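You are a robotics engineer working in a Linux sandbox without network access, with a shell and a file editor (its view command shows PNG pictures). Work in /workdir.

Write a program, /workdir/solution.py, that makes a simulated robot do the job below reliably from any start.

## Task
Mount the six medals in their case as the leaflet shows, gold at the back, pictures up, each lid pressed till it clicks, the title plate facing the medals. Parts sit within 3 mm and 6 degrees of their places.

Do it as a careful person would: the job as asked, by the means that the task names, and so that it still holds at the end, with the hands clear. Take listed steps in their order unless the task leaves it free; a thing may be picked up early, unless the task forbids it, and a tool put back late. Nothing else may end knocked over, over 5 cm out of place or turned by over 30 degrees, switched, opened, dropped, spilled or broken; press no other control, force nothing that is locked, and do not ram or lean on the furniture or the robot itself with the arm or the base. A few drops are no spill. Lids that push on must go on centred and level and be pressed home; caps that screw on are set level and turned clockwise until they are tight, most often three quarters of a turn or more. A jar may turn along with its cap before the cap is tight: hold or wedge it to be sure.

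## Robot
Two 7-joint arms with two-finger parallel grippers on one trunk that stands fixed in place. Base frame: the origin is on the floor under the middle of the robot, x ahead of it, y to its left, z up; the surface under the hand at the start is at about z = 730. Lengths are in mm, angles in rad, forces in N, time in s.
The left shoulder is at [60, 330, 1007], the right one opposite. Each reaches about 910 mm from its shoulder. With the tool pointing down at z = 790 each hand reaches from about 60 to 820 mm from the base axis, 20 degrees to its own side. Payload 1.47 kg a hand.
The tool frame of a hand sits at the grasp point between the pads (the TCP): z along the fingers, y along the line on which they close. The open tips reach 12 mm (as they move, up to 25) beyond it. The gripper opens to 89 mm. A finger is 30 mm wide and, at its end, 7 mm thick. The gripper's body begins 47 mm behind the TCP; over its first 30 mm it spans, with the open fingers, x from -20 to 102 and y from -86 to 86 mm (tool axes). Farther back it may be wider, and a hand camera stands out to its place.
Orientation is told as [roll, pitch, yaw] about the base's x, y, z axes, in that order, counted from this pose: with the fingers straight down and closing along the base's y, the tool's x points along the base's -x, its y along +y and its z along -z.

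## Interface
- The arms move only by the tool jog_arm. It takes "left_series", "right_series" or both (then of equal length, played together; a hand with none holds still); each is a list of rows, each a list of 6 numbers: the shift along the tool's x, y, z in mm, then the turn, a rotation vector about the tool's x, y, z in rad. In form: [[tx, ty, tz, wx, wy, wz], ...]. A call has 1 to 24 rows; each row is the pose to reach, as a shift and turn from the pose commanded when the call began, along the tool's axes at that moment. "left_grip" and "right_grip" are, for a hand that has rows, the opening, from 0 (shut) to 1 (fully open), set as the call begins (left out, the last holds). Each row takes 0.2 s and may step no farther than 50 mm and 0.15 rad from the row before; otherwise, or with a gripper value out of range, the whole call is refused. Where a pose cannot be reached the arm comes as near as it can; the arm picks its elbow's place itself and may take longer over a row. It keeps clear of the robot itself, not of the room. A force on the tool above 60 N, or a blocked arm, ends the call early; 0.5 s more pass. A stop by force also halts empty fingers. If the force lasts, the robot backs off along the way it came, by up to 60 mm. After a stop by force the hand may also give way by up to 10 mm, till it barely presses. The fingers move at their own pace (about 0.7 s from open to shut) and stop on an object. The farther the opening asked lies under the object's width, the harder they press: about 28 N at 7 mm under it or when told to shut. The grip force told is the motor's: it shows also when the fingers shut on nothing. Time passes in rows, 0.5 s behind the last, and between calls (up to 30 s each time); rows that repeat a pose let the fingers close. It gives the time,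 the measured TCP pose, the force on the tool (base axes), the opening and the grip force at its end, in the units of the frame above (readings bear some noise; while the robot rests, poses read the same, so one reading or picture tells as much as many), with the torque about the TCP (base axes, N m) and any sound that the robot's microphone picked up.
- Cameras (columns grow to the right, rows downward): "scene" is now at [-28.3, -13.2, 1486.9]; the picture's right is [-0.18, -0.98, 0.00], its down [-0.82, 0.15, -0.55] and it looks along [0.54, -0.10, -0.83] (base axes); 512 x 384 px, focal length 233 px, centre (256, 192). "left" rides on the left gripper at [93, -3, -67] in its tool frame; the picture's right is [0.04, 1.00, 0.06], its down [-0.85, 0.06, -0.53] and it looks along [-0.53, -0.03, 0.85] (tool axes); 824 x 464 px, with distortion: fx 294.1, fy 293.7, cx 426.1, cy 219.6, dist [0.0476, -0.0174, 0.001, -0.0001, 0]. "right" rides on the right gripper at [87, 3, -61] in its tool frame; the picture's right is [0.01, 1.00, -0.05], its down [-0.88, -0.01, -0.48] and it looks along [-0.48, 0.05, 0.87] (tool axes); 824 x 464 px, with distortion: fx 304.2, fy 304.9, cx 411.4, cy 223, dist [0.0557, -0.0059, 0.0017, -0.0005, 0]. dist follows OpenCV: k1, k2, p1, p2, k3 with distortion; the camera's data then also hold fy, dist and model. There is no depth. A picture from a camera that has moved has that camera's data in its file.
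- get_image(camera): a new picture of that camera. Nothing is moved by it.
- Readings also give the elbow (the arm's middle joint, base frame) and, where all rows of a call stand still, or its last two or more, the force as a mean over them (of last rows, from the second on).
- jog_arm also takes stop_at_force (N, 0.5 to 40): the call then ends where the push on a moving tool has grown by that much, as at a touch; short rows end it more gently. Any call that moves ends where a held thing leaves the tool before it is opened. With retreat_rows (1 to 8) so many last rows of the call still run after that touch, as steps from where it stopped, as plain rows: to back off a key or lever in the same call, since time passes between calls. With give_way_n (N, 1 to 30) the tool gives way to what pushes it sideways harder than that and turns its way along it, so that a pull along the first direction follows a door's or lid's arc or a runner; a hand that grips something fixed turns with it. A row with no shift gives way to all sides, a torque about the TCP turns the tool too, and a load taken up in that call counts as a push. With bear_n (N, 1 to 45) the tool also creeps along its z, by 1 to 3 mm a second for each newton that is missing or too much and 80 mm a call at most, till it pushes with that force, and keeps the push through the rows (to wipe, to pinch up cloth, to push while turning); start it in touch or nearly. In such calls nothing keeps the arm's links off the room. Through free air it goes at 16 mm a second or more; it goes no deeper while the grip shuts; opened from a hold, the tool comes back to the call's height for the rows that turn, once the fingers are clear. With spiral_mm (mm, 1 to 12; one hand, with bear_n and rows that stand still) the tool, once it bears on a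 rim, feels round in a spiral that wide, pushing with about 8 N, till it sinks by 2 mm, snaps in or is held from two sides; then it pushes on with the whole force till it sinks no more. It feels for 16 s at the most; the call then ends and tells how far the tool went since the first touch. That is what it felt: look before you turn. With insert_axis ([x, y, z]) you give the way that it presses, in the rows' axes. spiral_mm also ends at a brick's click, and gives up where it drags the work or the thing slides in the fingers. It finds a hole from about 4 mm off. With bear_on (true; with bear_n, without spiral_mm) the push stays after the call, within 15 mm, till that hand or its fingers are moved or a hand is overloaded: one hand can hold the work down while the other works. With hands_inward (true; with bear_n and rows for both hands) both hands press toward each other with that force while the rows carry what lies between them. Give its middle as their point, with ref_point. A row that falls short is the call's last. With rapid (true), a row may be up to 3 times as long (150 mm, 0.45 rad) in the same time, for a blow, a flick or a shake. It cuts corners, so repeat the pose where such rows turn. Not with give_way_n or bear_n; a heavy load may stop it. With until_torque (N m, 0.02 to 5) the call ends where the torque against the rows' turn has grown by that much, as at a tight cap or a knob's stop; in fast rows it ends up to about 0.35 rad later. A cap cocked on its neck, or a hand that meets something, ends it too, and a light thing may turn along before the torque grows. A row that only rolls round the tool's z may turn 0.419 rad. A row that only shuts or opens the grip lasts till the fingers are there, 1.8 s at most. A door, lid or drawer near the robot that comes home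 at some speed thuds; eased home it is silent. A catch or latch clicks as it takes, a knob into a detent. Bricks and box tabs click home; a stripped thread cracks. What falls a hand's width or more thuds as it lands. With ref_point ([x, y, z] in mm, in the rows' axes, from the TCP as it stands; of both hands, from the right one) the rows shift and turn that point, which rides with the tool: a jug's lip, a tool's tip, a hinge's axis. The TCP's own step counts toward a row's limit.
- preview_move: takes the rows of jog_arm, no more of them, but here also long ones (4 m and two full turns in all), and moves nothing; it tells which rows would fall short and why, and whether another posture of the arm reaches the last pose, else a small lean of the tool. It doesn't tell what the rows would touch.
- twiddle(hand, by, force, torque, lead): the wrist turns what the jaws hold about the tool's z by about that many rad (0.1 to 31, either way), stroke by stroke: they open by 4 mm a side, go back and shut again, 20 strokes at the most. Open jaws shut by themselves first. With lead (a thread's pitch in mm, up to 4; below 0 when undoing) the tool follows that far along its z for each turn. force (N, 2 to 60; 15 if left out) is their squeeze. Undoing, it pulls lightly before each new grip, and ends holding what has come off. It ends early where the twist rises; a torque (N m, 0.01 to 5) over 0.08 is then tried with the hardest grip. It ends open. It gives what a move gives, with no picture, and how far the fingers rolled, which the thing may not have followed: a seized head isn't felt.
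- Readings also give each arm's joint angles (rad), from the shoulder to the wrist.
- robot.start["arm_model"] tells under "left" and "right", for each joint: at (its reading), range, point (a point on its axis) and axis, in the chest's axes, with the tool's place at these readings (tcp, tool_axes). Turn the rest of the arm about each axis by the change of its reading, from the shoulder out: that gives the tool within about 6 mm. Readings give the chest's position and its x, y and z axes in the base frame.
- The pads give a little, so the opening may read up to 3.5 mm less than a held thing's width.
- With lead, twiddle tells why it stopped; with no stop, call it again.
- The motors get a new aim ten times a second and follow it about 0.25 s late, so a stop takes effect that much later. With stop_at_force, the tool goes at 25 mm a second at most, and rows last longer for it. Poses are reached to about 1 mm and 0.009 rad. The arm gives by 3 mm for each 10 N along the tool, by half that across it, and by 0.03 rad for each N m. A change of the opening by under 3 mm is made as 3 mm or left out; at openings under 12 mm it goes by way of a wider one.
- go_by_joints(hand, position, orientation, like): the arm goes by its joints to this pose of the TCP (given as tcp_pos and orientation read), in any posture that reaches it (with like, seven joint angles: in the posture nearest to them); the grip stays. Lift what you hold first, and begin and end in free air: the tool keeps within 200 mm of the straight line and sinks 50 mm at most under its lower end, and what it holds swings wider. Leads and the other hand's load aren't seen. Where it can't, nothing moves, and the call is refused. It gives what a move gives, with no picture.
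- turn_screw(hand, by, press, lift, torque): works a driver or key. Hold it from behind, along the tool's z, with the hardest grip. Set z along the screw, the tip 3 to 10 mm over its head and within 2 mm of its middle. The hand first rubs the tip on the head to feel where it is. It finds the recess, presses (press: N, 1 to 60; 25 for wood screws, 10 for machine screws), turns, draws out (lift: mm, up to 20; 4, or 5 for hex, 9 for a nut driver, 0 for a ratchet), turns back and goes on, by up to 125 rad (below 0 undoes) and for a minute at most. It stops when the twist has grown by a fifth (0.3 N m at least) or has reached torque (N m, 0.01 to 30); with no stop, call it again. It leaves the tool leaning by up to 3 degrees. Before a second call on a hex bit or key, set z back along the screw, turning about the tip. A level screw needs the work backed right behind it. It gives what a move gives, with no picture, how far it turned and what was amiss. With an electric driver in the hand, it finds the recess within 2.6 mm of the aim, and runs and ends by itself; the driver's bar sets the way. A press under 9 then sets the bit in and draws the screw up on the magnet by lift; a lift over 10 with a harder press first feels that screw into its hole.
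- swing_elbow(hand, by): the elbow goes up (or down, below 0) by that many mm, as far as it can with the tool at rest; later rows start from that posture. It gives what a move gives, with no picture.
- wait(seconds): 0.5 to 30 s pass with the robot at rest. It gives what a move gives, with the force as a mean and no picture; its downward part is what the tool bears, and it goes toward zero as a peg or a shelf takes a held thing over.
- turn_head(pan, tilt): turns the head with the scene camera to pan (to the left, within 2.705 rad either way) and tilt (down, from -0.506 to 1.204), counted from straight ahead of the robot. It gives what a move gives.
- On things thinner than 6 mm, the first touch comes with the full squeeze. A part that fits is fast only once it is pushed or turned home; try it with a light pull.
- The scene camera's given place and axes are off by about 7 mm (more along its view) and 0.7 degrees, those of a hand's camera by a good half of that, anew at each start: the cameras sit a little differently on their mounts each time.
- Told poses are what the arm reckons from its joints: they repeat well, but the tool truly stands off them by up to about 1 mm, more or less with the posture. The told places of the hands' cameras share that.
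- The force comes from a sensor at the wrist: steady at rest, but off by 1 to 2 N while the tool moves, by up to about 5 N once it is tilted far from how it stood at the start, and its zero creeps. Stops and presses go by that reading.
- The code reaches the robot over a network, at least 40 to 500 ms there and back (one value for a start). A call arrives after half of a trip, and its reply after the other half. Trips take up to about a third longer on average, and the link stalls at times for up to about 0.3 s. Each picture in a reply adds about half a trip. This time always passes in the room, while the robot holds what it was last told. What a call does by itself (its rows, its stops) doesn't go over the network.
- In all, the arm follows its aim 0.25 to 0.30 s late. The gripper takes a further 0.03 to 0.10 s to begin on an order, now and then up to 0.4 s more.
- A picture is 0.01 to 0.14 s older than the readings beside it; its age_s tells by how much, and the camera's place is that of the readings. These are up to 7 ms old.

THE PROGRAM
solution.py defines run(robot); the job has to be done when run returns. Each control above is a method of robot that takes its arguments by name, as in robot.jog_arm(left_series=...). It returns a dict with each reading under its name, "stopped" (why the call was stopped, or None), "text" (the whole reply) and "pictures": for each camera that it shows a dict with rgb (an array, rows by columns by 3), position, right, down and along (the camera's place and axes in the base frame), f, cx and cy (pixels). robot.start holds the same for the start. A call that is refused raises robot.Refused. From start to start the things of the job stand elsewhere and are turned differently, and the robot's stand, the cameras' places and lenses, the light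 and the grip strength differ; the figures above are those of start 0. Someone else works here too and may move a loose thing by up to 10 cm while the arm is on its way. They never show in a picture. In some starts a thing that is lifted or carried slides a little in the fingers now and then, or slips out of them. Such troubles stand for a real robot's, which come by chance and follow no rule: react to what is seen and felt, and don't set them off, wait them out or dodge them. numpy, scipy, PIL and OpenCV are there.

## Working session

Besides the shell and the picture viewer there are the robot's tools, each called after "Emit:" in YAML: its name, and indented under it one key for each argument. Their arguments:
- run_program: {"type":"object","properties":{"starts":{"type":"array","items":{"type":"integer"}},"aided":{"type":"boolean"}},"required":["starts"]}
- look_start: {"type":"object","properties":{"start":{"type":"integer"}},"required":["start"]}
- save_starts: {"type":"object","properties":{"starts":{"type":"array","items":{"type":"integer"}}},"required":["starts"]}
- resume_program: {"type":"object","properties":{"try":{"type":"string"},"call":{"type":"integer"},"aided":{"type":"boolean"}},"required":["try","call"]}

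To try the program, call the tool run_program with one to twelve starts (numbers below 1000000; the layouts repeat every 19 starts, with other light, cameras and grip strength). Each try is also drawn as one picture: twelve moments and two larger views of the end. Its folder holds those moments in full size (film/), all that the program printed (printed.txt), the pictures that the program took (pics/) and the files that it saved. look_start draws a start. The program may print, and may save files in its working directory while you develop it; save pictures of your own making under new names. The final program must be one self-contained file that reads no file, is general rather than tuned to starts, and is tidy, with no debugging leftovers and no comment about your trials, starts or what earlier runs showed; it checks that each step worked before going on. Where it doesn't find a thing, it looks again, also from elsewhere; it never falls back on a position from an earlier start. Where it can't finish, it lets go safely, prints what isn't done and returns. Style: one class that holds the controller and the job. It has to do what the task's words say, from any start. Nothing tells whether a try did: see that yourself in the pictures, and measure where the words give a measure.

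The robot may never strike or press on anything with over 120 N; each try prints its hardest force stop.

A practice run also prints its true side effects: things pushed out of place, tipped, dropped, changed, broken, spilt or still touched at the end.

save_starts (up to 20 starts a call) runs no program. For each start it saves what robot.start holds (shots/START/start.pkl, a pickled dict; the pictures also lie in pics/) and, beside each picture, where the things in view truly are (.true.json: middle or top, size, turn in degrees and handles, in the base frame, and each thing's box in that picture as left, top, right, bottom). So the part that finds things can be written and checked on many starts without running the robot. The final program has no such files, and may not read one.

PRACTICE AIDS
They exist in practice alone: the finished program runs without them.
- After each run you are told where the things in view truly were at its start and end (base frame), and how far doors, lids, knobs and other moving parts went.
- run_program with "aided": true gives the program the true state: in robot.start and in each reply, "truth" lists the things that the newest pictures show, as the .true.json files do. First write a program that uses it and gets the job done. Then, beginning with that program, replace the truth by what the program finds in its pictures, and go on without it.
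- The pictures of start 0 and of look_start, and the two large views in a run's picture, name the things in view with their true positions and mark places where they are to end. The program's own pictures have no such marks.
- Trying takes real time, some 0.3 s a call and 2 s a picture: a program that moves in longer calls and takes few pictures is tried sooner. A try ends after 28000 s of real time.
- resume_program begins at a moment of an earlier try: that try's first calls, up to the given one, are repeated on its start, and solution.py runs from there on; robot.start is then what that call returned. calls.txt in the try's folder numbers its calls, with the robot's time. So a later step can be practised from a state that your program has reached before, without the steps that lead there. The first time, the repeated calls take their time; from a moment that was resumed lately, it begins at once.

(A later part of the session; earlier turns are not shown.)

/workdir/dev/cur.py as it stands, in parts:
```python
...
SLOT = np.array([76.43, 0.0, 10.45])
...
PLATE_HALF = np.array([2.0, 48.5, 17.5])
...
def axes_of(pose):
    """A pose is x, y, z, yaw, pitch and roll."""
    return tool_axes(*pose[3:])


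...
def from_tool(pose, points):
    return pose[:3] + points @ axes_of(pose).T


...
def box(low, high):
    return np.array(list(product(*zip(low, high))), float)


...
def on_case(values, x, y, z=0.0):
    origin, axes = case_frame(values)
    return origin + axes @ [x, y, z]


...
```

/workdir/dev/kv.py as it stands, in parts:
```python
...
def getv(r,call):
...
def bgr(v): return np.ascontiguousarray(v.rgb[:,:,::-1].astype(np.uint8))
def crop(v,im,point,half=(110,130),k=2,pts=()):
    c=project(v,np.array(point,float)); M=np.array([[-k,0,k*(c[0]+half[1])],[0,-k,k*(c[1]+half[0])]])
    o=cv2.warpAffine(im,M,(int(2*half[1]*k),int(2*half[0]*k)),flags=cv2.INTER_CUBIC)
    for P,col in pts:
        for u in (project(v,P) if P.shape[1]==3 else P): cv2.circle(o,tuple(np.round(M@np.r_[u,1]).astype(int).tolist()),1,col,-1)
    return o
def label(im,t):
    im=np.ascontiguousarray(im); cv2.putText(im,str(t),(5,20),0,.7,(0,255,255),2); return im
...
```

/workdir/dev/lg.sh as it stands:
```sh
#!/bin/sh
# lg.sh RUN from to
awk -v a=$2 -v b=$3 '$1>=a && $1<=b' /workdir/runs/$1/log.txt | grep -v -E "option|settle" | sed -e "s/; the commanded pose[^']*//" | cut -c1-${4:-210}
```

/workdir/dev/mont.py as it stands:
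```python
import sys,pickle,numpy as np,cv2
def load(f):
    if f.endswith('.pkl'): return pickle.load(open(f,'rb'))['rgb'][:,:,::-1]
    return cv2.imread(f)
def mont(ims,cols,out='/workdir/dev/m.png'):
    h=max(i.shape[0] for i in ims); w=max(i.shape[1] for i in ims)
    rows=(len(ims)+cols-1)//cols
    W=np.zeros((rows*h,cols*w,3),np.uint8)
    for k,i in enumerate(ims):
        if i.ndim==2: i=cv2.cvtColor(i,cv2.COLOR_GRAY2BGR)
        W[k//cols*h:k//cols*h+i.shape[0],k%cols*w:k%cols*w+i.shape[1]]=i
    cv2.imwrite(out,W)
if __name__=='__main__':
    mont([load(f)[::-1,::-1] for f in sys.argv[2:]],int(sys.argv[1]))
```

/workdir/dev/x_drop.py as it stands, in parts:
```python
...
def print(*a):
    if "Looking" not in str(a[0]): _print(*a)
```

Emit:
run_program:
  starts: [190,191,193,194,195,196,197,198,199,200,201,204]

```text
start 190: the program ran to its end; ended at 967 s after 520 calls; force stops 0; side effects: none; picture: runs/016_start190/film.png
truly, at the start (base frame, mm): large capsule middle [467.0, -360.0, 748.0], turned 175.0 degrees; large gold medal middle [406.0, 135.0, 753.0], turned -58.0 degrees; large capsule middle [590.0, 24.0, 748.0], turned 124.0 degrees; large silver medal middle [373.0, -416.0, 753.0], turned -72.0 degrees; medium capsule middle [610.0, -523.0, 748.0], turned -28.0 degrees; medium gold medal middle [380.0, -339.0, 753.0], turned 81.0 degrees; medium capsule middle [475.0, -438.0, 748.0], turned 34.0 degrees; medium silver medal middle [402.0, 54.0, 753.0], turned -79.0 degrees; small capsule middle [608.0, 236.0, 748.0], turned -68.0 degrees; small gold medal middle [372.0, -501.0, 753.0], turned 63.0 degrees; small capsule middle [457.0, -511.0, 748.0], turned 78.0 degrees; small silver medal middle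 [409.0, 215.0, 753.0], turned 74.0 degrees; title plate middle [337.0, -153.0, 759.0], turned 69.0 degrees; large capsule lid middle [557.0, -447.0, 746.0], turned -101.0 degrees; large capsule lid middle [473.0, 170.0, 746.0], turned -120.0 degrees; medium capsule lid middle [639.0, 182.0, 746.0], turned 161.0 degrees
truly, at the end (base frame, mm): large capsule middle [534.0, -76.0, 761.0], turned -166.0 degrees; large gold medal middle [534.0, -75.0, 763.0], turned -95.0 degrees; large capsule middle [462.0, -73.0, 761.0], turned 121.0 degrees; large silver medal middle [461.0, -73.0, 763.0], turned -96.0 degrees; medium capsule middle [457.0, -150.0, 761.0], turned 9.0 degrees; medium gold medal middle [531.0, -155.0, 763.0], turned -93.0 degrees; medium capsule middle [531.0, -155.0, 761.0], turned 64.0 degrees; medium silver medal middle [457.0, -150.0, 763.0], turned -92.0 degrees; small capsule middle [526.0, -228.0, 761.0], turned -127.0 degrees; small gold medal middle [525.0, -228.0, 763.0], turned -100.0 degrees; small capsule middle [454.0, -224.0, 761.0], turned 119.0 degrees; small silver medal middle [455.0, -224.0, 763.0], turned -93.0 degrees; title plate middle [582.0, -154.0, 778.0], turned -93.0 degrees; large capsule lid middle [462.0, -73.0, 766.0], turned -75.0 degrees; large capsule lid middle [534.0, -76.0, 766.0], turned -120.0 degrees; medium capsule lid middle [531.0, -155.0, 766.0], turned 153.0 degrees
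The medals and the title plate are mounted.
calls 520 sim 966.7 real 1562 cpu 94 {'get_image': 111.8, 'go_by_joints': 20.2, 'turn_head': 1.0, 'jog_arm': 1185.2, 'swing_elbow': 4.8}

start 191: the program ran to its end; ended at 1005 s after 537 calls; force stops 0; side effects: none; picture: runs/016_start191/film.png
truly, at the start (base frame, mm): large capsule middle [546.0, 172.0, 748.0], turned -21.0 degrees; large gold medal middle [429.0, -294.0, 752.0], turned -88.0 degrees; large capsule middle [364.0, 247.0, 744.0], turned 159.0 degrees; large silver medal middle [449.0, 270.0, 752.0], turned 87.0 degrees; medium capsule middle [680.0, 236.0, 748.0], turned -62.0 degrees; medium gold medal middle [435.0, -209.0, 752.0], turned -92.0 degrees; medium capsule middle [385.0, 148.0, 748.0], turned 149.0 degrees; medium silver medal middle [453.0, 181.0, 752.0], turned -76.0 degrees; small capsule middle [528.0, 373.0, 748.0], turned 155.0 degrees; small gold medal middle [428.0, -374.0, 752.0], turned 82.0 degrees; small capsule middle [517.0, -392.0, 748.0], turned -46.0 degrees; small silver medal middle [452.0, 348.0, 752.0], turned -90.0 degrees; title plate middle [412.0, -10.0, 759.0], turned 88.0 degrees; large capsule lid middle [626.0, -251.0, 746.0], turned 97.0 degrees; large capsule lid middle [499.0, -200.0, 746.0], turned -62.0 degrees; medium capsule lid middle [669.0, -335.0, 746.0], turned -178.0 degrees
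truly, at the end (base frame, mm): large capsule middle [586.0, 59.0, 761.0], turned -26.0 degrees; large gold medal middle [585.0, 58.0, 763.0], turned -94.0 degrees; large capsule middle [512.0, 62.0, 761.0], turned 152.0 degrees; large silver medal middle [512.0, 61.0, 763.0], turned -92.0 degrees; medium capsule middle [583.0, -21.0, 761.0], turned -77.0 degrees; medium gold medal middle [583.0, -21.0, 763.0], turned -94.0 degrees; medium capsule middle [509.0, -18.0, 761.0], turned 151.0 degrees; medium silver medal middle [508.0, -18.0, 763.0], turned -93.0 degrees; small capsule middle [506.0, -92.0, 761.0], turned 126.0 degrees; small gold medal middle [580.0, -94.0, 763.0], turned -89.0 degrees; small capsule middle [580.0, -94.0, 761.0], turned -20.0 degrees; small silver medal middle [506.0, -92.0, 763.0], turned -94.0 degrees; title plate middle [635.0, -18.0, 778.0], turned -92.0 degrees; large capsule lid middle [512.0, 62.0, 766.0], turned 105.0 degrees; large capsule lid middle [586.0, 59.0, 766.0], turned -63.0 degrees; medium capsule lid middle [509.0, -18.0, 766.0], turned -161.0 degrees
The medals and the title plate are mounted.
calls 537 sim 1004.4 real 1579 cpu 81 {'get_image': 133.8, 'go_by_joints': 22.6, 'turn_head': 1.0, 'jog_arm': 1195.0, 'swing_elbow': 4.9}

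start 193: the program ran to its end; ended at 979 s after 565 calls; force stops 0; side effects: none; picture: runs/016_start193/film.png
truly, at the start (base frame, mm): large capsule middle [403.0, 164.0, 738.0], turned 43.0 degrees; large gold medal middle [457.0, 284.0, 742.0], turned -126.0 degrees; large capsule middle [512.0, 386.0, 738.0], turned 178.0 degrees; large silver medal middle [441.0, -244.0, 742.0], turned 124.0 degrees; medium capsule middle [411.0, 356.0, 738.0], turned -58.0 degrees; medium gold medal middle [448.0, -174.0, 742.0], turned 80.0 degrees; medium capsule middle [488.0, -339.0, 738.0], turned -105.0 degrees; medium silver medal middle [453.0, 204.0, 742.0], turned -75.0 degrees; small capsule middle [451.0, -389.0, 738.0], turned 36.0 degrees; small gold medal middle [460.0, 366.0, 742.0], turned -87.0 degrees; small capsule middle [649.0, 396.0, 738.0], turned 38.0 degrees; small silver medal middle [441.0, -330.0, 742.0], turned -65.0 degrees; title plate middle [407.0, 41.0, 748.0], turned 83.0 degrees; large capsule lid middle [635.0, -275.0, 735.0], turned -129.0 degrees; large capsule lid middle [522.0, -182.0, 735.0], turned -81.0 degrees; medium capsule lid middle [636.0, -344.0, 735.0], turned 177.0 degrees
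truly, at the end (base frame, mm): large capsule middle [590.0, 85.0, 750.0], turned 51.0 degrees; large gold medal middle [589.0, 85.0, 752.0], turned -91.0 degrees; large capsule middle [519.0, 87.0, 750.0], turned 149.0 degrees; large silver medal middle [519.0, 87.0, 752.0], turned -92.0 degrees; medium capsule middle [587.0, 8.0, 750.0], turned -81.0 degrees; medium gold medal middle [587.0, 8.0, 752.0], turned -91.0 degrees; medium capsule middle [516.0, 12.0, 750.0], turned -81.0 degrees; medium silver medal middle [516.0, 12.0, 752.0], turned -92.0 degrees; small capsule middle [514.0, -60.0, 750.0], turned 89.0 degrees; small gold medal middle [585.0, -63.0, 752.0], turned -93.0 degrees; small capsule middle [584.0, -63.0, 750.0], turned 8.0 degrees; small silver medal middle [514.0, -60.0, 752.0], turned -93.0 degrees; title plate middle [637.0, 11.0, 766.0], turned -92.0 degrees; large capsule lid middle [519.0, 87.0, 755.0], turned -100.0 degrees; large capsule lid middle [590.0, 85.0, 755.0], turned -81.0 degrees; medium capsule lid middle [587.0, 8.0, 755.0], turned -170.0 degrees
Looking again, because stopped in row 5 (left hand): the held thing left the tool; the commanded pose is now the measured one
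The medals and the title plate are mounted.
calls 565 sim 978.9 real 1549 cpu 103 {'get_image': 113.7, 'go_by_joints': 30.2, 'turn_head': 0.9, 'jog_arm': 1136.5, 'swing_elbow': 4.5}

start 194: the program ran to its end; ended at 1041 s after 538 calls; force stops 0; side effects: none; picture: runs/016_start194/film.png
truly, at the start (base frame, mm): large capsule middle [470.0, 333.0, 753.0], turned -152.0 degrees; large gold medal middle [556.0, -172.0, 757.0], turned -94.0 degrees; large capsule middle [676.0, 358.0, 753.0], turned -21.0 degrees; large silver medal middle [514.0, 375.0, 757.0], turned 95.0 degrees; medium capsule middle [755.0, 324.0, 753.0], turned 7.0 degrees; medium gold medal middle [549.0, -90.0, 757.0], turned -98.0 degrees; medium capsule middle [629.0, 274.0, 753.0], turned -31.0 degrees; medium silver medal middle [521.0, 299.0, 757.0], turned -71.0 degrees; small capsule middle [641.0, 496.0, 753.0], turned 100.0 degrees; small gold medal middle [555.0, -252.0, 757.0], turned -88.0 degrees; small capsule middle [461.0, 475.0, 753.0], turned 163.0 degrees; small silver medal middle [508.0, 457.0, 757.0], turned 93.0 degrees; title plate middle [516.0, 105.0, 764.0], turned 89.0 degrees; large capsule lid middle [760.0, -98.0, 751.0], turned 68.0 degrees; large capsule lid middle [635.0, -96.0, 751.0], turned 26.0 degrees; medium capsule lid middle [762.0, -247.0, 751.0], turned -131.0 degrees
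truly, at the end (base frame, mm): large capsule middle [593.0, 183.0, 766.0], turned -168.0 degrees; large gold medal middle [666.0, 189.0, 768.0], turned -89.0 degrees; large capsule middle [666.0, 189.0, 766.0], turned -32.0 degrees; large silver medal middle [593.0, 183.0, 768.0], turned -85.0 degrees; medium capsule middle [599.0, 104.0, 766.0], turned -7.0 degrees; medium gold medal middle [672.0, 109.0, 768.0], turned -83.0 degrees; medium capsule middle [672.0, 109.0, 766.0], turned -86.0 degrees; medium silver medal middle [599.0, 104.0, 768.0], turned -86.0 degrees; small capsule middle [678.0, 36.0, 766.0], turned 68.0 degrees; small gold medal middle [677.0, 35.0, 768.0], turned -87.0 degrees; small capsule middle [604.0, 31.0, 766.0], turned 50.0 degrees; small silver medal middle [604.0, 31.0, 768.0], turned -86.0 degrees; title plate middle [723.0, 117.0, 783.0], turned -86.0 degrees; large capsule lid middle [666.0, 189.0, 771.0], turned 73.0 degrees; large capsule lid middle [593.0, 183.0, 771.0], turned 44.0 degrees; medium capsule lid middle [672.0, 109.0, 771.0], turned -116.0 degrees
The medals and the title plate are mounted.
calls 538 sim 1041.0 real 1574 cpu 84 {'get_image': 133.2, 'go_by_joints': 41.6, 'turn_head': 0.9, 'jog_arm': 1156.9, 'swing_elbow': 7.7}

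start 195: the program ran to its end; ended at 918 s after 524 calls; force stops 0; side effects: none; picture: runs/016_start195/film.png
truly, at the start (base frame, mm): large capsule middle [409.0, 243.0, 740.0], turned 10.0 degrees; large gold medal middle [457.0, -294.0, 745.0], turned -119.0 degrees; large capsule middle [426.0, 356.0, 740.0], turned 172.0 degrees; large silver medal middle [476.0, 251.0, 745.0], turned -97.0 degrees; medium capsule middle [699.0, 125.0, 740.0], turned -16.0 degrees; medium gold medal middle [461.0, -212.0, 745.0], turned 90.0 degrees; medium capsule middle [516.0, -328.0, 740.0], turned 15.0 degrees; medium silver medal middle [476.0, 167.0, 745.0], turned 68.0 degrees; small capsule middle [647.0, 367.0, 740.0], turned -27.0 degrees; small gold medal middle [448.0, -370.0, 745.0], turned -102.0 degrees; small capsule middle [413.0, 136.0, 740.0], turned -95.0 degrees; small silver medal middle [482.0, 328.0, 745.0], turned 116.0 degrees; title plate middle [452.0, -21.0, 751.0], turned 88.0 degrees; large capsule lid middle [703.0, -301.0, 738.0], turned -98.0 degrees; large capsule lid middle [518.0, -211.0, 738.0], turned -57.0 degrees; medium capsule lid middle [579.0, -377.0, 738.0], turned -44.0 degrees
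truly, at the end (base frame, mm): large capsule middle [607.0, 45.0, 753.0], turned 3.0 degrees; large gold medal middle [607.0, 44.0, 755.0], turned -91.0 degrees; large capsule middle [536.0, 47.0, 753.0], turned 144.0 degrees; large silver medal middle [535.0, 46.0, 755.0], turned -90.0 degrees; medium capsule middle [532.0, -30.0, 753.0], turned -17.0 degrees; medium gold medal middle [604.0, -32.0, 755.0], turned -92.0 degrees; medium capsule middle [604.0, -32.0, 753.0], turned 31.0 degrees; medium silver medal middle [533.0, -31.0, 755.0], turned -90.0 degrees; small capsule middle [529.0, -101.0, 753.0], turned -65.0 degrees; small gold medal middle [601.0, -105.0, 755.0], turned -95.0 degrees; small capsule middle [601.0, -104.0, 753.0], turned -101.0 degrees; small silver medal middle [529.0, -102.0, 755.0], turned -91.0 degrees; title plate middle [655.0, -30.0, 769.0], turned -92.0 degrees; large capsule lid middle [536.0, 47.0, 758.0], turned -70.0 degrees; large capsule lid middle [607.0, 45.0, 758.0], turned -56.0 degrees; medium capsule lid middle [532.0, -30.0, 758.0], turned -22.0 degrees
The medals and the title plate are mounted.
calls 524 sim 918.5 real 1439 cpu 78 {'get_image': 108.6, 'go_by_joints': 25.6, 'turn_head': 0.8, 'jog_arm': 1080.1, 'swing_elbow': 4.7}

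start 196: the program ran to its end; ended at 1269 s after 660 calls; force stops 0; side effects: none; picture: runs/016_start196/film.png
truly, at the start (base frame, mm): large capsule middle [437.0, 168.0, 756.0], turned 60.0 degrees; large gold medal middle [510.0, -262.0, 760.0], turned -95.0 degrees; large capsule middle [772.0, 353.0, 751.0], turned 132.0 degrees; large silver medal middle [508.0, 271.0, 760.0], turned -72.0 degrees; medium capsule middle [647.0, 334.0, 756.0], turned 65.0 degrees; medium gold medal middle [500.0, -181.0, 760.0], turned -111.0 degrees; medium capsule middle [438.0, 248.0, 756.0], turned -85.0 degrees; medium silver medal middle [503.0, 192.0, 760.0], turned -114.0 degrees; small capsule middle [557.0, 212.0, 756.0], turned 69.0 degrees; small gold medal middle [502.0, -341.0, 760.0], turned 76.0 degrees; small capsule middle [687.0, -185.0, 756.0], turned 165.0 degrees; small silver medal middle [511.0, 347.0, 760.0], turned 75.0 degrees; title plate middle [462.0, 27.0, 767.0], turned 93.0 degrees; large capsule lid middle [666.0, -252.0, 754.0], turned 170.0 degrees; large capsule lid middle [616.0, -206.0, 754.0], turned 102.0 degrees; medium capsule lid middle [684.0, -330.0, 754.0], turned -165.0 degrees
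truly, at the end (base frame, mm): large capsule middle [642.0, 74.0, 768.0], turned 59.0 degrees; large gold medal middle [642.0, 74.0, 770.0], turned -89.0 degrees; large capsule middle [571.0, 75.0, 768.0], turned 118.0 degrees; large silver medal middle [572.0, 75.0, 770.0], turned -90.0 degrees; medium capsule middle [642.0, -2.0, 768.0], turned 45.0 degrees; medium gold medal middle [641.0, -2.0, 770.0], turned -91.0 degrees; medium capsule middle [571.0, -2.0, 768.0], turned -91.0 degrees; medium silver medal middle [571.0, -2.0, 770.0], turned -87.0 degrees; small capsule middle [571.0, -73.0, 768.0], turned 62.0 degrees; small gold medal middle [641.0, -73.0, 770.0], turned -88.0 degrees; small capsule middle [641.0, -72.0, 768.0], turned 175.0 degrees; small silver medal middle [571.0, -72.0, 770.0], turned -94.0 degrees; title plate middle [692.0, 3.0, 784.0], turned -90.0 degrees; large capsule lid middle [571.0, 75.0, 773.0], turned -179.0 degrees; large capsule lid middle [642.0, 74.0, 773.0], turned 177.0 degrees; medium capsule lid middle [571.0, -2.0, 773.0], turned -146.0 degrees
Looking again, because a part was not where it had been seen
Looking again, because a part was not where it had been seen
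Looking again, because a part was not where it had been seen
Looking again, because a part was not where it had been seen
The medals and the title plate are mounted.
calls 660 sim 1269.1 real 1931 cpu 260 {'get_image': 154.7, 'go_by_joints': 46.8, 'turn_head': 0.9, 'jog_arm': 1299.6, 'swing_elbow': 5.9}

start 197: the program ran to its end; ended at 974 s after 508 calls; force stops 0; side effects: none; picture: runs/016_start197/film.png
truly, at the start (base frame, mm): large capsule middle [626.0, -266.0, 751.0], turned 67.0 degrees; large gold medal middle [449.0, 274.0, 755.0], turned -105.0 degrees; large capsule middle [550.0, 219.0, 751.0], turned -29.0 degrees; large silver medal middle [433.0, -285.0, 755.0], turned 91.0 degrees; medium capsule middle [376.0, 162.0, 751.0], turned -111.0 degrees; medium gold medal middle [446.0, 187.0, 755.0], turned 76.0 degrees; medium capsule middle [642.0, -355.0, 751.0], turned -102.0 degrees; medium silver medal middle [432.0, -202.0, 755.0], turned 90.0 degrees; small capsule middle [603.0, 319.0, 751.0], turned 42.0 degrees; small gold medal middle [432.0, -360.0, 755.0], turned -80.0 degrees; small capsule middle [625.0, -184.0, 751.0], turned 115.0 degrees; small silver medal middle [445.0, 356.0, 755.0], turned 89.0 degrees; title plate middle [397.0, 7.0, 762.0], turned 85.0 degrees; large capsule lid middle [644.0, 220.0, 748.0], turned 21.0 degrees; large capsule lid middle [526.0, -176.0, 748.0], turned -64.0 degrees; medium capsule lid middle [550.0, -261.0, 748.0], turned 138.0 degrees
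truly, at the end (base frame, mm): large capsule middle [580.0, 68.0, 763.0], turned 77.0 degrees; large gold medal middle [580.0, 68.0, 766.0], turned -91.0 degrees; large capsule middle [507.0, 69.0, 763.0], turned -36.0 degrees; large silver medal middle [508.0, 69.0, 766.0], turned -93.0 degrees; medium capsule middle [505.0, -10.0, 763.0], turned -114.0 degrees; medium gold medal middle [578.0, -11.0, 766.0], turned -91.0 degrees; medium capsule middle [578.0, -11.0, 763.0], turned -82.0 degrees; medium silver medal middle [505.0, -10.0, 766.0], turned -92.0 degrees; small capsule middle [504.0, -84.0, 763.0], turned 23.0 degrees; small gold medal middle [576.0, -84.0, 766.0], turned -89.0 degrees; small capsule middle [577.0, -85.0, 763.0], turned 117.0 degrees; small silver medal middle [504.0, -84.0, 766.0], turned -91.0 degrees; title plate middle [631.0, -9.0, 780.0], turned -91.0 degrees; large capsule lid middle [580.0, 68.0, 769.0], turned 11.0 degrees; large capsule lid middle [507.0, 69.0, 769.0], turned -18.0 degrees; medium capsule lid middle [505.0, -10.0, 769.0], turned 147.0 degrees
The medals and the title plate are mounted.
calls 508 sim 973.5 real 1472 cpu 80 {'get_image': 124.2, 'go_by_joints': 24.8, 'turn_head': 0.9, 'jog_arm': 1097.4, 'swing_elbow': 5.6}

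start 198: the program ran to its end; ended at 1652 s after 916 calls; force stops 0; side effects: none; picture: runs/016_start198/film.png
truly, at the start (base frame, mm): large capsule middle [780.0, 84.0, 746.0], turned 12.0 degrees; large gold medal middle [538.0, -352.0, 750.0], turned 100.0 degrees; large capsule middle [512.0, 103.0, 746.0], turned 68.0 degrees; large silver medal middle [586.0, 184.0, 750.0], turned 107.0 degrees; medium capsule middle [611.0, -379.0, 746.0], turned 137.0 degrees; medium gold medal middle [574.0, 100.0, 750.0], turned -73.0 degrees; medium capsule middle [816.0, 169.0, 746.0], turned 84.0 degrees; medium silver medal middle [548.0, -272.0, 750.0], turned -73.0 degrees; small capsule middle [739.0, -288.0, 746.0], turned 111.0 degrees; small gold medal middle [530.0, -421.0, 750.0], turned 77.0 degrees; small capsule middle [606.0, -482.0, 746.0], turned 71.0 degrees; small silver medal middle [590.0, 264.0, 750.0], turned -108.0 degrees; title plate middle [534.0, -80.0, 757.0], turned 85.0 degrees; large capsule lid middle [691.0, -355.0, 744.0], turned 9.0 degrees; large capsule lid middle [629.0, -267.0, 744.0], turned 174.0 degrees; medium capsule lid middle [759.0, -447.0, 744.0], turned 80.0 degrees
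truly, at the end (base frame, mm): large capsule middle [701.0, -22.0, 758.0], turned 7.0 degrees; large gold medal middle [701.0, -22.0, 760.0], turned -96.0 degrees; large capsule middle [631.0, -16.0, 758.0], turned 66.0 degrees; large silver medal middle [631.0, -15.0, 760.0], turned -95.0 degrees; medium capsule middle [694.0, -98.0, 758.0], turned 155.0 degrees; medium gold medal middle [695.0, -98.0, 760.0], turned -95.0 degrees; medium capsule middle [624.0, -91.0, 758.0], turned 39.0 degrees; medium silver medal middle [624.0, -90.0, 760.0], turned -96.0 degrees; small capsule middle [688.0, -169.0, 758.0], turned 120.0 degrees; small gold medal middle [688.0, -169.0, 760.0], turned -96.0 degrees; small capsule middle [618.0, -161.0, 758.0], turned 115.0 degrees; small silver medal middle [618.0, -161.0, 760.0], turned -94.0 degrees; title plate middle [556.0, -81.0, 747.0], turned 86.0 degrees; large capsule lid middle [701.0, -22.0, 763.0], turned 25.0 degrees; large capsule lid middle [631.0, -16.0, 763.0], turned -178.0 degrees; medium capsule lid middle [694.0, -98.0, 763.0], turned 108.0 degrees
truly, parts that move: library seal press lever turns from 0 (shut) to 26 (open) degrees: -0 at the start, -0 to -0 on the way, -0 at the end; library seal press seal die slides from 0 (shut) to 16 (open) mm: -0 at the start, -0 to -0 on the way, -0 at the end
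Looking again, because the title plate did not go into its slot
Looking again, because the title plate was not found
Looking again, because the title plate was not found
Looking again, because the title plate was not found
Looking again, because the title plate was not found
Looking again, because the title plate was not found
Looking again, because the title plate was not found
Not done: title plate
calls 916 sim 1652.0 real 2344 cpu 116 {'get_image': 243.7, 'go_by_joints': 74.3, 'turn_head': 0.9, 'jog_arm': 1767.5, 'swing_elbow': 7.2}

start 199: the program ran to its end; ended at 1183 s after 623 calls; force stops 0; side effects: none; picture: runs/016_start199/film.png
truly, at the start (base frame, mm): large capsule middle [774.0, 363.0, 753.0], turned 10.0 degrees; large gold medal middle [545.0, 220.0, 758.0], turned -101.0 degrees; large capsule middle [691.0, -249.0, 753.0], turned -77.0 degrees; large silver medal middle [612.0, -325.0, 758.0], turned 75.0 degrees; medium capsule middle [484.0, 327.0, 753.0], turned -10.0 degrees; medium gold medal middle [561.0, 139.0, 758.0], turned 102.0 degrees; medium capsule middle [489.0, 160.0, 753.0], turned 60.0 degrees; medium silver medal middle [603.0, -240.0, 758.0], turned 110.0 degrees; small capsule middle [756.0, -440.0, 753.0], turned -77.0 degrees; small gold medal middle [535.0, 306.0, 758.0], turned 98.0 degrees; small capsule middle [650.0, 212.0, 753.0], turned -81.0 degrees; small silver medal middle [617.0, -409.0, 758.0], turned 85.0 degrees; title plate middle [564.0, -34.0, 765.0], turned 101.0 degrees; large capsule lid middle [800.0, -321.0, 751.0], turned 164.0 degrees; large capsule lid middle [612.0, 282.0, 751.0], turned 131.0 degrees; medium capsule lid middle [857.0, -375.0, 751.0],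 turned -9.0 degrees
truly, at the end (base frame, mm): large capsule middle [711.0, 42.0, 766.0], turned -5.0 degrees; large gold medal middle [711.0, 41.0, 769.0], turned -84.0 degrees; large capsule middle [638.0, 32.0, 766.0], turned -59.0 degrees; large silver medal middle [637.0, 32.0, 769.0], turned -83.0 degrees; medium capsule middle [720.0, -39.0, 766.0], turned -29.0 degrees; medium gold medal middle [720.0, -39.0, 769.0], turned -83.0 degrees; medium capsule middle [647.0, -47.0, 766.0], turned 62.0 degrees; medium silver medal middle [647.0, -48.0, 769.0], turned -83.0 degrees; small capsule middle [729.0, -112.0, 766.0], turned -52.0 degrees; small gold medal middle [729.0, -112.0, 769.0], turned -80.0 degrees; small capsule middle [656.0, -120.0, 766.0], turned -81.0 degrees; small silver medal middle [656.0, -120.0, 769.0], turned -83.0 degrees; title plate middle [772.0, -29.0, 783.0], turned -83.0 degrees; large capsule lid middle [638.0, 32.0, 772.0], turned -171.0 degrees; large capsule lid middle [711.0, 42.0, 772.0], turned 123.0 degrees; medium capsule lid middle [720.0, -39.0, 772.0], turned 9.0 degrees
The medals and the title plate are mounted.
calls 623 sim 1182.5 real 1803 cpu 87 {'get_image': 142.4, 'go_by_joints': 30.3, 'turn_head': 1.0, 'jog_arm': 1370.2, 'swing_elbow': 10.5}

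start 200: the program ran to its end; ended at 1003 s after 517 calls; force stops 0; side effects: none; picture: runs/016_start200/film.png
truly, at the start (base frame, mm): large capsule middle [660.0, -133.0, 743.0], turned 59.0 degrees; large gold medal middle [534.0, -216.0, 747.0], turned 68.0 degrees; large capsule middle [471.0, 462.0, 743.0], turned 136.0 degrees; large silver medal middle [536.0, 321.0, 747.0], turned 71.0 degrees; medium capsule middle [574.0, 362.0, 743.0], turned 122.0 degrees; medium gold medal middle [527.0, -137.0, 747.0], turned 94.0 degrees; medium capsule middle [683.0, 395.0, 743.0], turned 24.0 degrees; medium silver medal middle [536.0, 238.0, 747.0], turned 62.0 degrees; small capsule middle [651.0, -341.0, 743.0], turned 36.0 degrees; small gold medal middle [527.0, -293.0, 747.0], turned -95.0 degrees; small capsule middle [478.0, 270.0, 743.0], turned 133.0 degrees; small silver medal middle [534.0, 396.0, 747.0], turned -97.0 degrees; title plate middle [485.0, 76.0, 753.0], turned 72.0 degrees; large capsule lid middle [734.0, -228.0, 740.0], turned -130.0 degrees; large capsule lid middle [676.0, 270.0, 740.0], turned -91.0 degrees; medium capsule lid middle [775.0, -315.0, 740.0], turned 153.0 degrees
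truly, at the end (base frame, mm): large capsule middle [597.0, 124.0, 755.0], turned 58.0 degrees; large gold medal middle [667.0, 126.0, 757.0], turned -93.0 degrees; large capsule middle [667.0, 125.0, 755.0], turned 78.0 degrees; large silver medal middle [597.0, 124.0, 757.0], turned -93.0 degrees; medium capsule middle [667.0, 48.0, 755.0], turned 100.0 degrees; medium gold medal middle [667.0, 49.0, 757.0], turned -89.0 degrees; medium capsule middle [596.0, 48.0, 755.0], turned -3.0 degrees; medium silver medal middle [597.0, 48.0, 757.0], turned -91.0 degrees; small capsule middle [596.0, -22.0, 755.0], turned 78.0 degrees; small gold medal middle [667.0, -22.0, 757.0], turned -89.0 degrees; small capsule middle [667.0, -22.0, 755.0], turned 123.0 degrees; small silver medal middle [595.0, -22.0, 757.0], turned -89.0 degrees; title plate middle [717.0, 52.0, 771.0], turned -90.0 degrees; large capsule lid middle [597.0, 124.0, 760.0], turned -121.0 degrees; large capsule lid middle [667.0, 125.0, 760.0], turned -104.0 degrees; medium capsule lid middle [667.0, 48.0, 760.0], turned 175.0 degrees
The medals and the title plate are mounted.
calls 517 sim 1002.6 real 1559 cpu 78 {'get_image': 131.3, 'go_by_joints': 32.7, 'turn_head': 1.1, 'jog_arm': 1175.0, 'swing_elbow': 8.6}

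start 201: the program ran to its end; ended at 995 s after 564 calls; force stops 0; side effects: none; picture: runs/016_start201/film.png
truly, at the start (base frame, mm): large capsule middle [653.0, 321.0, 743.0], turned 107.0 degrees; large gold medal middle [536.0, -289.0, 747.0], turned 102.0 degrees; large capsule middle [450.0, 162.0, 740.0], turned 12.0 degrees; large silver medal middle [528.0, 280.0, 747.0], turned -113.0 degrees; medium capsule middle [713.0, 357.0, 743.0], turned -41.0 degrees; medium gold medal middle [530.0, 200.0, 747.0], turned -70.0 degrees; medium capsule middle [490.0, 328.0, 743.0], turned -117.0 degrees; medium silver medal middle [537.0, -203.0, 747.0], turned -112.0 degrees; small capsule middle [684.0, 161.0, 743.0], turned -52.0 degrees; small gold medal middle [532.0, -370.0, 747.0], turned 80.0 degrees; small capsule middle [477.0, 234.0, 743.0], turned 61.0 degrees; small silver medal middle [530.0, 364.0, 747.0], turned 87.0 degrees; title plate middle [485.0, -18.0, 754.0], turned 91.0 degrees; large capsule lid middle [790.0, -261.0, 741.0], turned 90.0 degrees; large capsule lid middle [632.0, -182.0, 741.0], turned 44.0 degrees; medium capsule lid middle [716.0, -375.0, 741.0], turned -86.0 degrees
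truly, at the end (base frame, mm): large capsule middle [602.0, 75.0, 756.0], turned 88.0 degrees; large gold medal middle [679.0, 75.0, 758.0], turned -90.0 degrees; large capsule middle [679.0, 75.0, 756.0], turned 11.0 degrees; large silver medal middle [602.0, 76.0, 758.0], turned -90.0 degrees; medium capsule middle [602.0, -6.0, 756.0], turned -60.0 degrees; medium gold medal middle [679.0, -7.0, 758.0], turned -89.0 degrees; medium capsule middle [678.0, -6.0, 756.0], turned 161.0 degrees; medium silver medal middle [602.0, -6.0, 758.0], turned -88.0 degrees; small capsule middle [602.0, -83.0, 756.0], turned -106.0 degrees; small gold medal middle [678.0, -82.0, 758.0], turned -91.0 degrees; small capsule middle [678.0, -82.0, 756.0], turned 59.0 degrees; small silver medal middle [601.0, -83.0, 758.0], turned -89.0 degrees; title plate middle [731.0, -2.0, 773.0], turned -90.0 degrees; large capsule lid middle [679.0, 75.0, 762.0], turned 103.0 degrees; large capsule lid middle [602.0, 75.0, 762.0], turned 48.0 degrees; medium capsule lid middle [602.0, -6.0, 762.0], turned -62.0 degrees
truly, parts that move: desk right top drawer slides from 0 (shut) to 360 (open) mm: 0 at the start, 0 to 0 on the way, 0 at the end
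The medals and the title plate are mounted.
calls 564 sim 995.2 real 1552 cpu 82 {'get_image': 116.5, 'go_by_joints': 30.4, 'turn_head': 0.8, 'jog_arm': 1173.0, 'swing_elbow': 7.9}

start 204: the program ran to its end; ended at 1222 s after 671 calls; force stops 0; side effects: none; picture: runs/016_start204/film.png
truly, at the start (base frame, mm): large capsule middle [591.0, 338.0, 756.0], turned 101.0 degrees; large gold medal middle [583.0, -284.0, 761.0], turned -85.0 degrees; large capsule middle [783.0, -293.0, 756.0], turned 92.0 degrees; large silver medal middle [524.0, 261.0, 761.0], turned 68.0 degrees; medium capsule middle [453.0, 301.0, 756.0], turned -51.0 degrees; medium gold medal middle [573.0, -199.0, 761.0], turned -87.0 degrees; medium capsule middle [447.0, 172.0, 752.0], turned -74.0 degrees; medium silver medal middle [532.0, 177.0, 761.0], turned -97.0 degrees; small capsule middle [719.0, -368.0, 756.0], turned -120.0 degrees; small gold medal middle [596.0, -369.0, 761.0], turned 81.0 degrees; small capsule middle [749.0, 390.0, 756.0], turned -77.0 degrees; small silver medal middle [508.0, 341.0, 761.0], turned 116.0 degrees; title plate middle [511.0, -29.0, 767.0], turned 106.0 degrees; large capsule lid middle [601.0, 224.0, 754.0], turned 87.0 degrees; large capsule lid middle [682.0, -215.0, 754.0], turned 171.0 degrees; medium capsule lid middle [845.0, -341.0, 754.0], turned 34.0 degrees
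truly, at the end (base frame, mm): large capsule middle [684.0, 80.0, 769.0], turned 87.0 degrees; large gold medal middle [684.0, 80.0, 771.0], turned -85.0 degrees; large capsule middle [612.0, 70.0, 769.0], turned 115.0 degrees; large silver medal middle [611.0, 70.0, 771.0], turned -86.0 degrees; medium capsule middle [693.0, 1.0, 769.0], turned -59.0 degrees; medium gold medal middle [693.0, 1.0, 771.0], turned -80.0 degrees; medium capsule middle [620.0, -8.0, 769.0], turned -72.0 degrees; medium silver medal middle [620.0, -9.0, 771.0], turned -82.0 degrees; small capsule middle [702.0, -72.0, 769.0], turned -100.0 degrees; small gold medal middle [702.0, -72.0, 771.0], turned -83.0 degrees; small capsule middle [630.0, -80.0, 769.0], turned -102.0 degrees; small silver medal middle [629.0, -80.0, 771.0], turned -82.0 degrees; title plate middle [744.0, 11.0, 786.0], turned -83.0 degrees; large capsule lid middle [684.0, 80.0, 774.0], turned 86.0 degrees; large capsule lid middle [612.0, 70.0, 774.0], turned -164.0 degrees; medium capsule lid middle [693.0, 1.0, 774.0], turned 56.0 degrees
Looking again, because the title plate did not go into its slot
The medals and the title plate are mounted.
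calls 671 sim 1222.3 real 1931 cpu 82 {'get_image': 164.4, 'go_by_joints': 30.7, 'turn_head': 1.0, 'jog_arm': 1513.9, 'swing_elbow': 8.4}
```

```bash
cd /workdir/dev; python3 st.py 016 | cut -c1-400; for s in 198 204; do echo == $s; grep -E "plate|<jog|<go|<swing" ../runs/016_start$s/log.txt | grep -v -E "snap|plate end|search" | awk '$1>400' | head -24 | cut -c1-200; done
```

```text
190 477 held lid 1.55,-0.24 tilt 0.01 s0.93
191 301 NOT SEATED; 389 held lid 1.57,-0.48 tilt 0.00 s0.94
193 500 TROUBLE in insert move; 500 TROUBLE stopped in row 5 (left hand): the held thing left the tool; the; 523 held lid 1.4,-0.32 tilt 0.01 s0.89
194 421 held lid 0.07,-0.19 tilt 0.09 s0.95
195 261 NOT SEATED; 309 NOT SEATED; 430 held lid 1.31,-0.38 tilt 0.00 s0.94
196 204 TROUBLE a part was not where it had been seen; 213 TROUBLE none known capsule; 237 TROUBLE a part was not where it had been seen; 246 TROUBLE none known capsule; 270 TROUBLE a part was not where it had been seen; 279 TROUBLE none known capsule; 303 TROUBLE a part was not where it had been seen; 312 TROUBLE none known capsule; 471 NOT SEATED
197 260 NOT SEATED
198 320 NOT SEATED; 659 TROUBLE the title plate did not go into its slot; 703 TROUBLE the title plate was not found; 746 TROUBLE the title plate was not found; 787 TROUBLE the title plate was not found; 828 TROUBLE the title plate was not found; 871 TROUBLE the title plate was not found; 912 TROUBLE the title plate was not found
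199 269 NOT SEATED; 532 held lid 1.44,-0.92 tilt 0.00 s0.92
200 
201 
204 628 TROUBLE the title plate did not go into its slot
== 198
 488       <swing_elbow> ['left hand out of reach, approached as far as the arm can: row 1']
 560    plate edge 0.77 6.06
 560 plate [534.34 -78.45 756.94 0.000 0.000 -0.100] [534.36 -78.16 756.68 0.000 0.000 -0.110]
 566    plate edge 0.86 4.60
 566 pick plate right [534.22 -79.41 784.16 -1.681 -0.300 0.000] [746.00 -96.31 811.38 -4.800 -0.300 0.000] 0.00 [-1.18 -0.00 0.17 0.000 0.000 0.035]
 574   felt plate [-1.66 1.01 -6.21 -0.002 -0.001 0.009]
 576   held plate [0.00 0.00 0.00]
 578   landed plate [-0.81 -0.79 -4.88 -0.005 0.002 0.005] [-0.70 2.00 0.50] [0.13, -0.05, -0.03]
 580   held plate [0.00 0.00 0.00]
 582   landed plate [-0.16 1.22 -0.12 -0.001 0.000 -0.005] [-0.30 -0.70 0.90] [0.01, -0.07, -0.04]
 584   held plate [0.00 0.00 0.00]
 586   landed plate [-0.27 -0.14 -3.97 0.005 -0.005 0.006] [-0.10 -0.40 0.70] [0.01, -0.09, -0.05]
 588   held plate [0.00 0.00 0.00]
 590   landed plate [-0.17 0.16 -4.44 -0.004 0.002 0.004] [-0.20 -0.40 0.50] [0.02, -0.08, -0.05]
 592   held plate [0.00 0.00 0.00]
 594   landed plate [-0.55 0.37 -3.75 -0.004 -0.007 0.006] [-0.10 -0.50 0.50] [0.04, -0.04, -0.04]
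 596   held plate [0.00 0.00 0.00]
 598   landed plate [-0.17 0.31 -3.98 0.004 0.002 0.004] [-0.40 -0.30 0.70] [0.06, -0.09, -0.06]
 600   held plate [0.00 0.00 0.00]
 602   landed plate [-0.72 -0.45 -3.99 -0.002 -0.007 -0.005] [-0.20 0.00 0.60] [0.0, -0.06, -0.05]
 604   held plate [2.77 0.50 -0.86]
 606   landed plate [-0.32 0.16 -4.40 0.000 0.002 0.009] [-0.30 -0.10 0.50] [0.03, -0.11, -0.06]
 608   held plate [0.86 1.00 -0.27]
 610   landed plate [-0.10 0.48 -4.61 -0.005 0.002 -0.000] [0.00 0.00 1.00] [0.02, -0.09, -0.05]
== 204
 520       <swing_elbow> ['right hand out of reach, approached as far as the arm can: row 1']
 522    plate edge 0.97 6.55
 522 plate [511.60 -29.22 766.22 0.000 0.000 0.274] [511.72 -28.88 766.63 0.000 0.000 0.274]
 530    plate edge 0.94 9.22
 530 pick plate left [515.17 -41.15 793.52 1.845 -0.300 0.000] [741.53 23.00 821.70 4.821 -0.300 0.031] 0.03 [-0.22 1.60 -0.40 0.000 0.000 0.000]
 538   felt plate [-0.21 0.72 -4.88 0.002 0.004 -0.002]
 540   held plate [-1.62 0.60 0.50]
 542   landed plate [0.09 0.12 2.51 -0.008 -0.001 -0.001] [-0.10 0.20 0.10] [0.01, 0.07, -0.01]
 544   held plate [-0.00 0.90 -0.00]
 546   landed plate [-0.16 -0.04 2.69 0.004 0.005 0.007] [0.70 0.10 0.40] [0.02, 0.05, 0.01]
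 548   held plate [-0.10 -0.10 0.03]
 550   landed plate [0.01 0.52 2.99 -0.001 -0.005 -0.002] [0.30 0.10 0.20] [0.01, 0.09, 0.02]
 552   held plate [0.10 0.00 -0.03]
 554   landed plate [0.04 0.04 2.25 -0.001 0.005 -0.002] [0.40 -0.10 0.20] [0.05, 0.07, 0.01]
 556   held plate [0.00 0.10 0.00]
 558   landed plate [-0.06 0.17 2.94 -0.003 0.003 0.001] [0.30 -0.30 0.30] [0.07, 0.05, 0.01]
 560   held plate [-0.10 0.30 0.03]
 562   landed plate [0.13 0.28 2.97 -0.003 -0.006 0.002] [0.20 0.00 0.40] [0.04, 0.04, 0.02]
 564   held plate [0.00 -0.10 0.00]
 566   landed plate [-0.47 0.08 2.84 0.006 0.003 0.002] [0.30 0.20 0.10] [0.0, 0.06, 0.02]
 568   held plate [-0.00 -0.70 -0.00]
 570   landed plate [0.35 0.08 2.74 -0.002 0.003 0.001] [0.40 0.00 0.10] [0.02, 0.08, 0.01]
 572   held plate [0.00 -0.40 0.00]
 574   landed plate [0.43 0.33 3.03 -0.002 -0.008 0.001] [0.30 -0.30 0.40] [0.07, 0.06, 0.02]
```

```bash
cd /workdir/dev && ./lg.sh 016_start198 566 583 220; ./lg.sh 016_start198 612 670 120 | grep -E "landed|<" | awk 'NR%2' | cut -c1-90; ./lg.sh 016_start204 530 543 200 | grep -E "grip|case";  ./lg.sh 016_start204 576 671 200 | grep -E "landed|pushed|felt|pick" | awk '$1>630 || NR%3==0' | cut -c1-190; python3 kv.py 016_start198 -c 560 566 572 576 584 604 608 660
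```

```text
 566    plate edge 0.86 4.60
 566 pick plate right [534.22 -79.41 784.16 -1.681 -0.300 0.000] [746.00 -96.31 811.38 -4.800 -0.300 0.000] 0.00 [-1.18 -0.00 0.17 0.000 0.000 0.035]
 568   gripped 3.50 25.60 [1.30 -0.70 0.30] [0.15 0.07 0.46 -0.004 0.003 0.001]
 572   case [-0.07 0.09 0.21 -0.001 0.000 0.002 -0.001] 0.85
 574   felt plate [-1.66 1.01 -6.21 -0.002 -0.001 0.009]
 576   case [-1.74 0.19 0.02 -0.003 0.000 0.002 -0.001] 0.85
 576    plate end 0.03
 576   held plate [0.00 0.00 0.00]
 578   landed plate [-0.81 -0.79 -4.88 -0.005 0.002 0.005] [-0.70 2.00 0.50] [0.13, -0.05, -0.03]
 580   case [0.10 0.01 -0.14 0.000 0.000 0.002 -0.000] 0.86
 580    plate end 0.03
 580   held plate [0.00 0.00 0.00]
 582   landed plate [-0.16 1.22 -0.12 -0.001 0.000 -0.005] [-0.30 -0.70 0.90] [0.01, -0.07, -0.04]
 614   landed plate [-0.33 -0.18 -4.27 0.005 -0.007 0.001] [0.00 -0.20 0.50] [0.06, -0.08,
 622   landed plate [-0.49 -0.21 -4.18 0.002 -0.005 0.009] [-0.10 -0.30 0.70] [0.02, -0.1,
 630   landed plate [-0.60 0.23 -4.15 0.005 0.002 -0.001] [-0.20 -0.20 0.60] [0.05, -0.05,
 638   landed plate [-0.63 -0.39 -4.40 0.005 0.002 -0.000] [0.00 -0.10 0.80] [0.02, -0.08,
 646   landed plate [-0.63 -0.01 -4.15 0.003 0.002 0.003] [-0.30 -0.20 0.70] [0.06, -0.06,
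 654   landed plate [-0.49 0.23 -4.47 -0.006 -0.007 0.005] [-0.30 -0.10 0.90] [0.01, -0.09
 532   gripped 4.10 26.40 [0.00 0.30 -0.20] [-0.19 -0.21 0.06 0.004 -0.005 0.004]
 536   case [0.29 -0.07 0.26 0.001 0.000 0.001 -0.002] 0.92
 540   case [-0.07 0.12 -0.10 -0.001 0.000 0.001 -0.002] 0.91
 587   landed plate [0.64 0.45 3.02 -0.001 -0.003 0.003] [-0.20 0.20 0.10] [0.0, 0.04, 0.03]
 596   landed plate [0.11 -0.18 3.04 -0.003 -0.003 0.009] [0.30 -0.10 0.20] [0.03, 0.06, 0.02]
 605   landed plate [-0.16 0.32 2.90 -0.001 0.006 0.003] [0.80 -0.10 0.00] [0.03, 0.07, 0.03]
 617   landed plate [0.25 0.41 3.10 -0.001 -0.004 0.002] [0.80 0.00 0.10] [0.01, 0.12, -0.01]
 626   landed plate [-0.14 0.18 3.02 -0.000 0.001 0.001] [0.30 0.00 0.10] [0.02, 0.07, 0.01]
 649 pick plate left [515.43 -41.01 792.98 1.850 -0.300 0.000] [742.93 23.84 821.77 4.824 -0.300 0.031] 0.03 [-0.30 0.27 0.11 0.000 0.000 0.005]
 657   felt plate [-0.40 -0.32 -0.40 -0.000 0.005 0.004]
 661   landed plate [-0.04 0.65 7.77 -0.002 0.004 0.007] [0.40 -1.10 -1.50] [-0.09, 0.05, 0.01]
 662   pushed plate [-0.84 0.56 9.57 -0.002 0.005 0.009] [-0.40 -0.80 0.30]
```

View /workdir/dev/m.png

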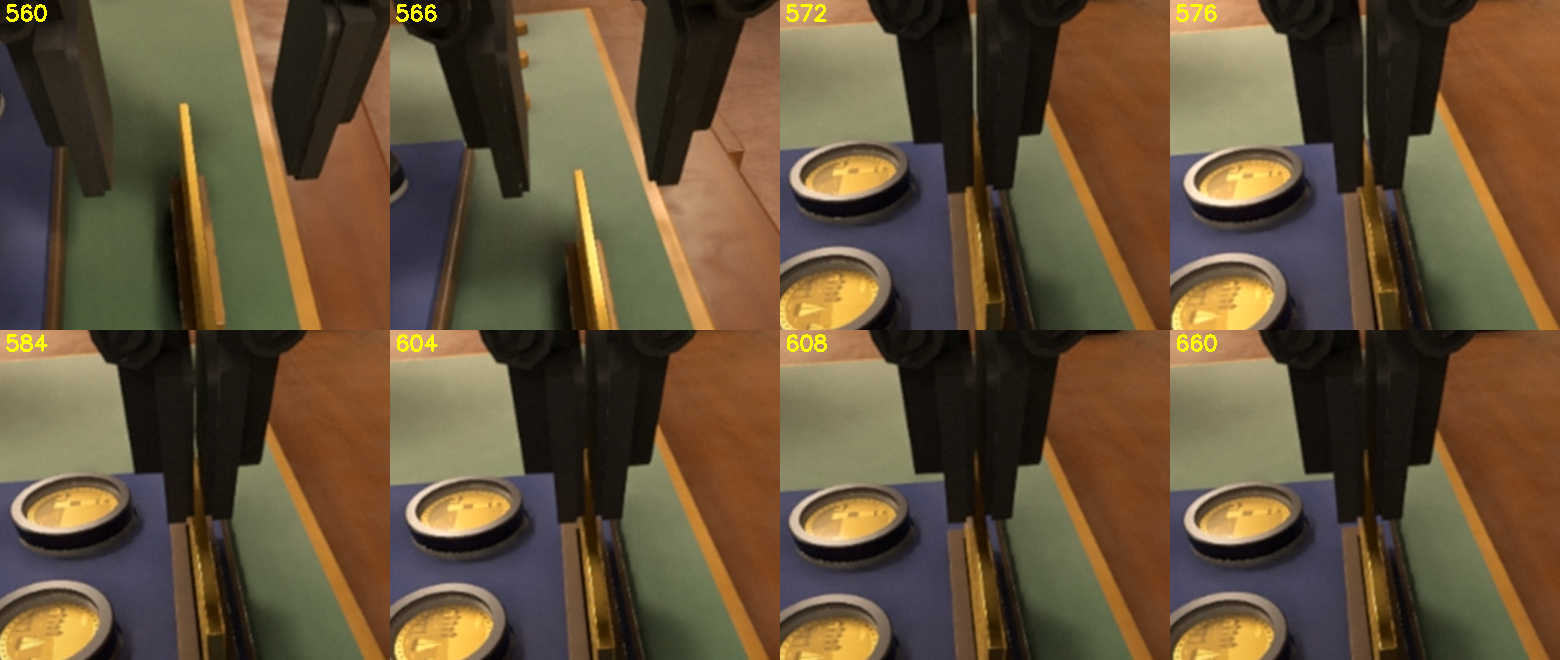

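```bash
cd /workdir/dev && sed -n 568,586p ../runs/016_start198/calls.txt | cut -c1-200; ls ../runs/016_start198/film; python3 - <<'E'
from kv import *
ims=[]
for r,cs in (('016_start198',(572,576,580,584,604,656)),('016_start204',(536,540,544,624,655,659))):
  for c in cs:
    v,j,h=getv(r,c); held=j.held; A=axes_of(v.pose); C=from_tool(v.pose,held.centre); P=box(-PLATE_HALF*j.scale,PLATE_HALF*j.scale)@(A@held.axes).T+C
    S=np.array([on_case(j.case,SLOT[0]+x,y,SLOT[2]) for x in(-2.2,2.2) for y in(-48.75,48.75)])
    print(c,v.pose,held.centre)
    ims.append(label(crop(v,bgr(v),from_tool(v.pose,np.array([28,0,30.])),half=(110,40),k=3.2,pts=[(P,(0,0,255)),(S,(255,255,0))]),c))
mont(ims,6)
E
```

```text
568 1049.2 s jog_arm
569 1051.0 s jog_arm
570 1056.5 s jog_arm
571 1059.3 s jog_arm
572 1059.5 s get_image
573 1061.5 s jog_arm
574 1063.5 s jog_arm
575 1065.2 s jog_arm
576 1065.4 s get_image
577 1067.0 s jog_arm
578 1068.9 s jog_arm
579 1070.4 s jog_arm
580 1070.6 s get_image
581 1072.4 s jog_arm
582 1074.5 s jog_arm
583 1076.0 s jog_arm
584 1076.2 s get_image
585 1077.8 s jog_arm
586 1079.5 s jog_arm
00_0s.png
01_39s.png
02_108s.png
03_187s.png
04_260s.png
05_398s.png
06_547s.png
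07_841s.png
08_985s.png
09_1151s.png
10_1420s.png
11_1652s.png
572 [745.727 -97.29  828.01   -4.802  -0.302  -0.002] [ 9.326 -0.    25.882]
576 [743.246 -94.57  828.19   -4.807  -0.304   0.011] [11.163 -0.    31.818]
580 [744.899 -96.651 832.782  -4.801  -0.295  -0.004] [11.163 -0.    31.818]
584 [744.336 -95.616 828.162  -4.804  -0.303   0.006] [11.163 -0.    31.818]
604 [743.941 -98.106 831.698  -4.802  -0.295   0.007] [11.163 -0.    31.818]
656 [744.523 -90.687 832.012  -4.798  -0.295  -0.003] [14.888 -0.    30.665]
536 [741.377  23.489 836.439   4.823  -0.3     0.026] [-4.222 -0.    29.457]
540 [740.719  24.031 835.996   4.82   -0.291   0.035] [-2.78  -0.146 34.12 ]
544 [741.292  24.435 833.612   4.829  -0.299   0.033] [-4.404 -0.146 34.622]
624 [740.772  27.637 833.501   4.822  -0.302   0.032] [-4.5   -0.146 34.651]
655 [742.879  24.072 836.644   4.822  -0.292   0.029] [-4.222 -0.    29.457]
659 [740.583  23.261 831.335   4.82   -0.294   0.037] [-4.105 -0.012 29.836]
```

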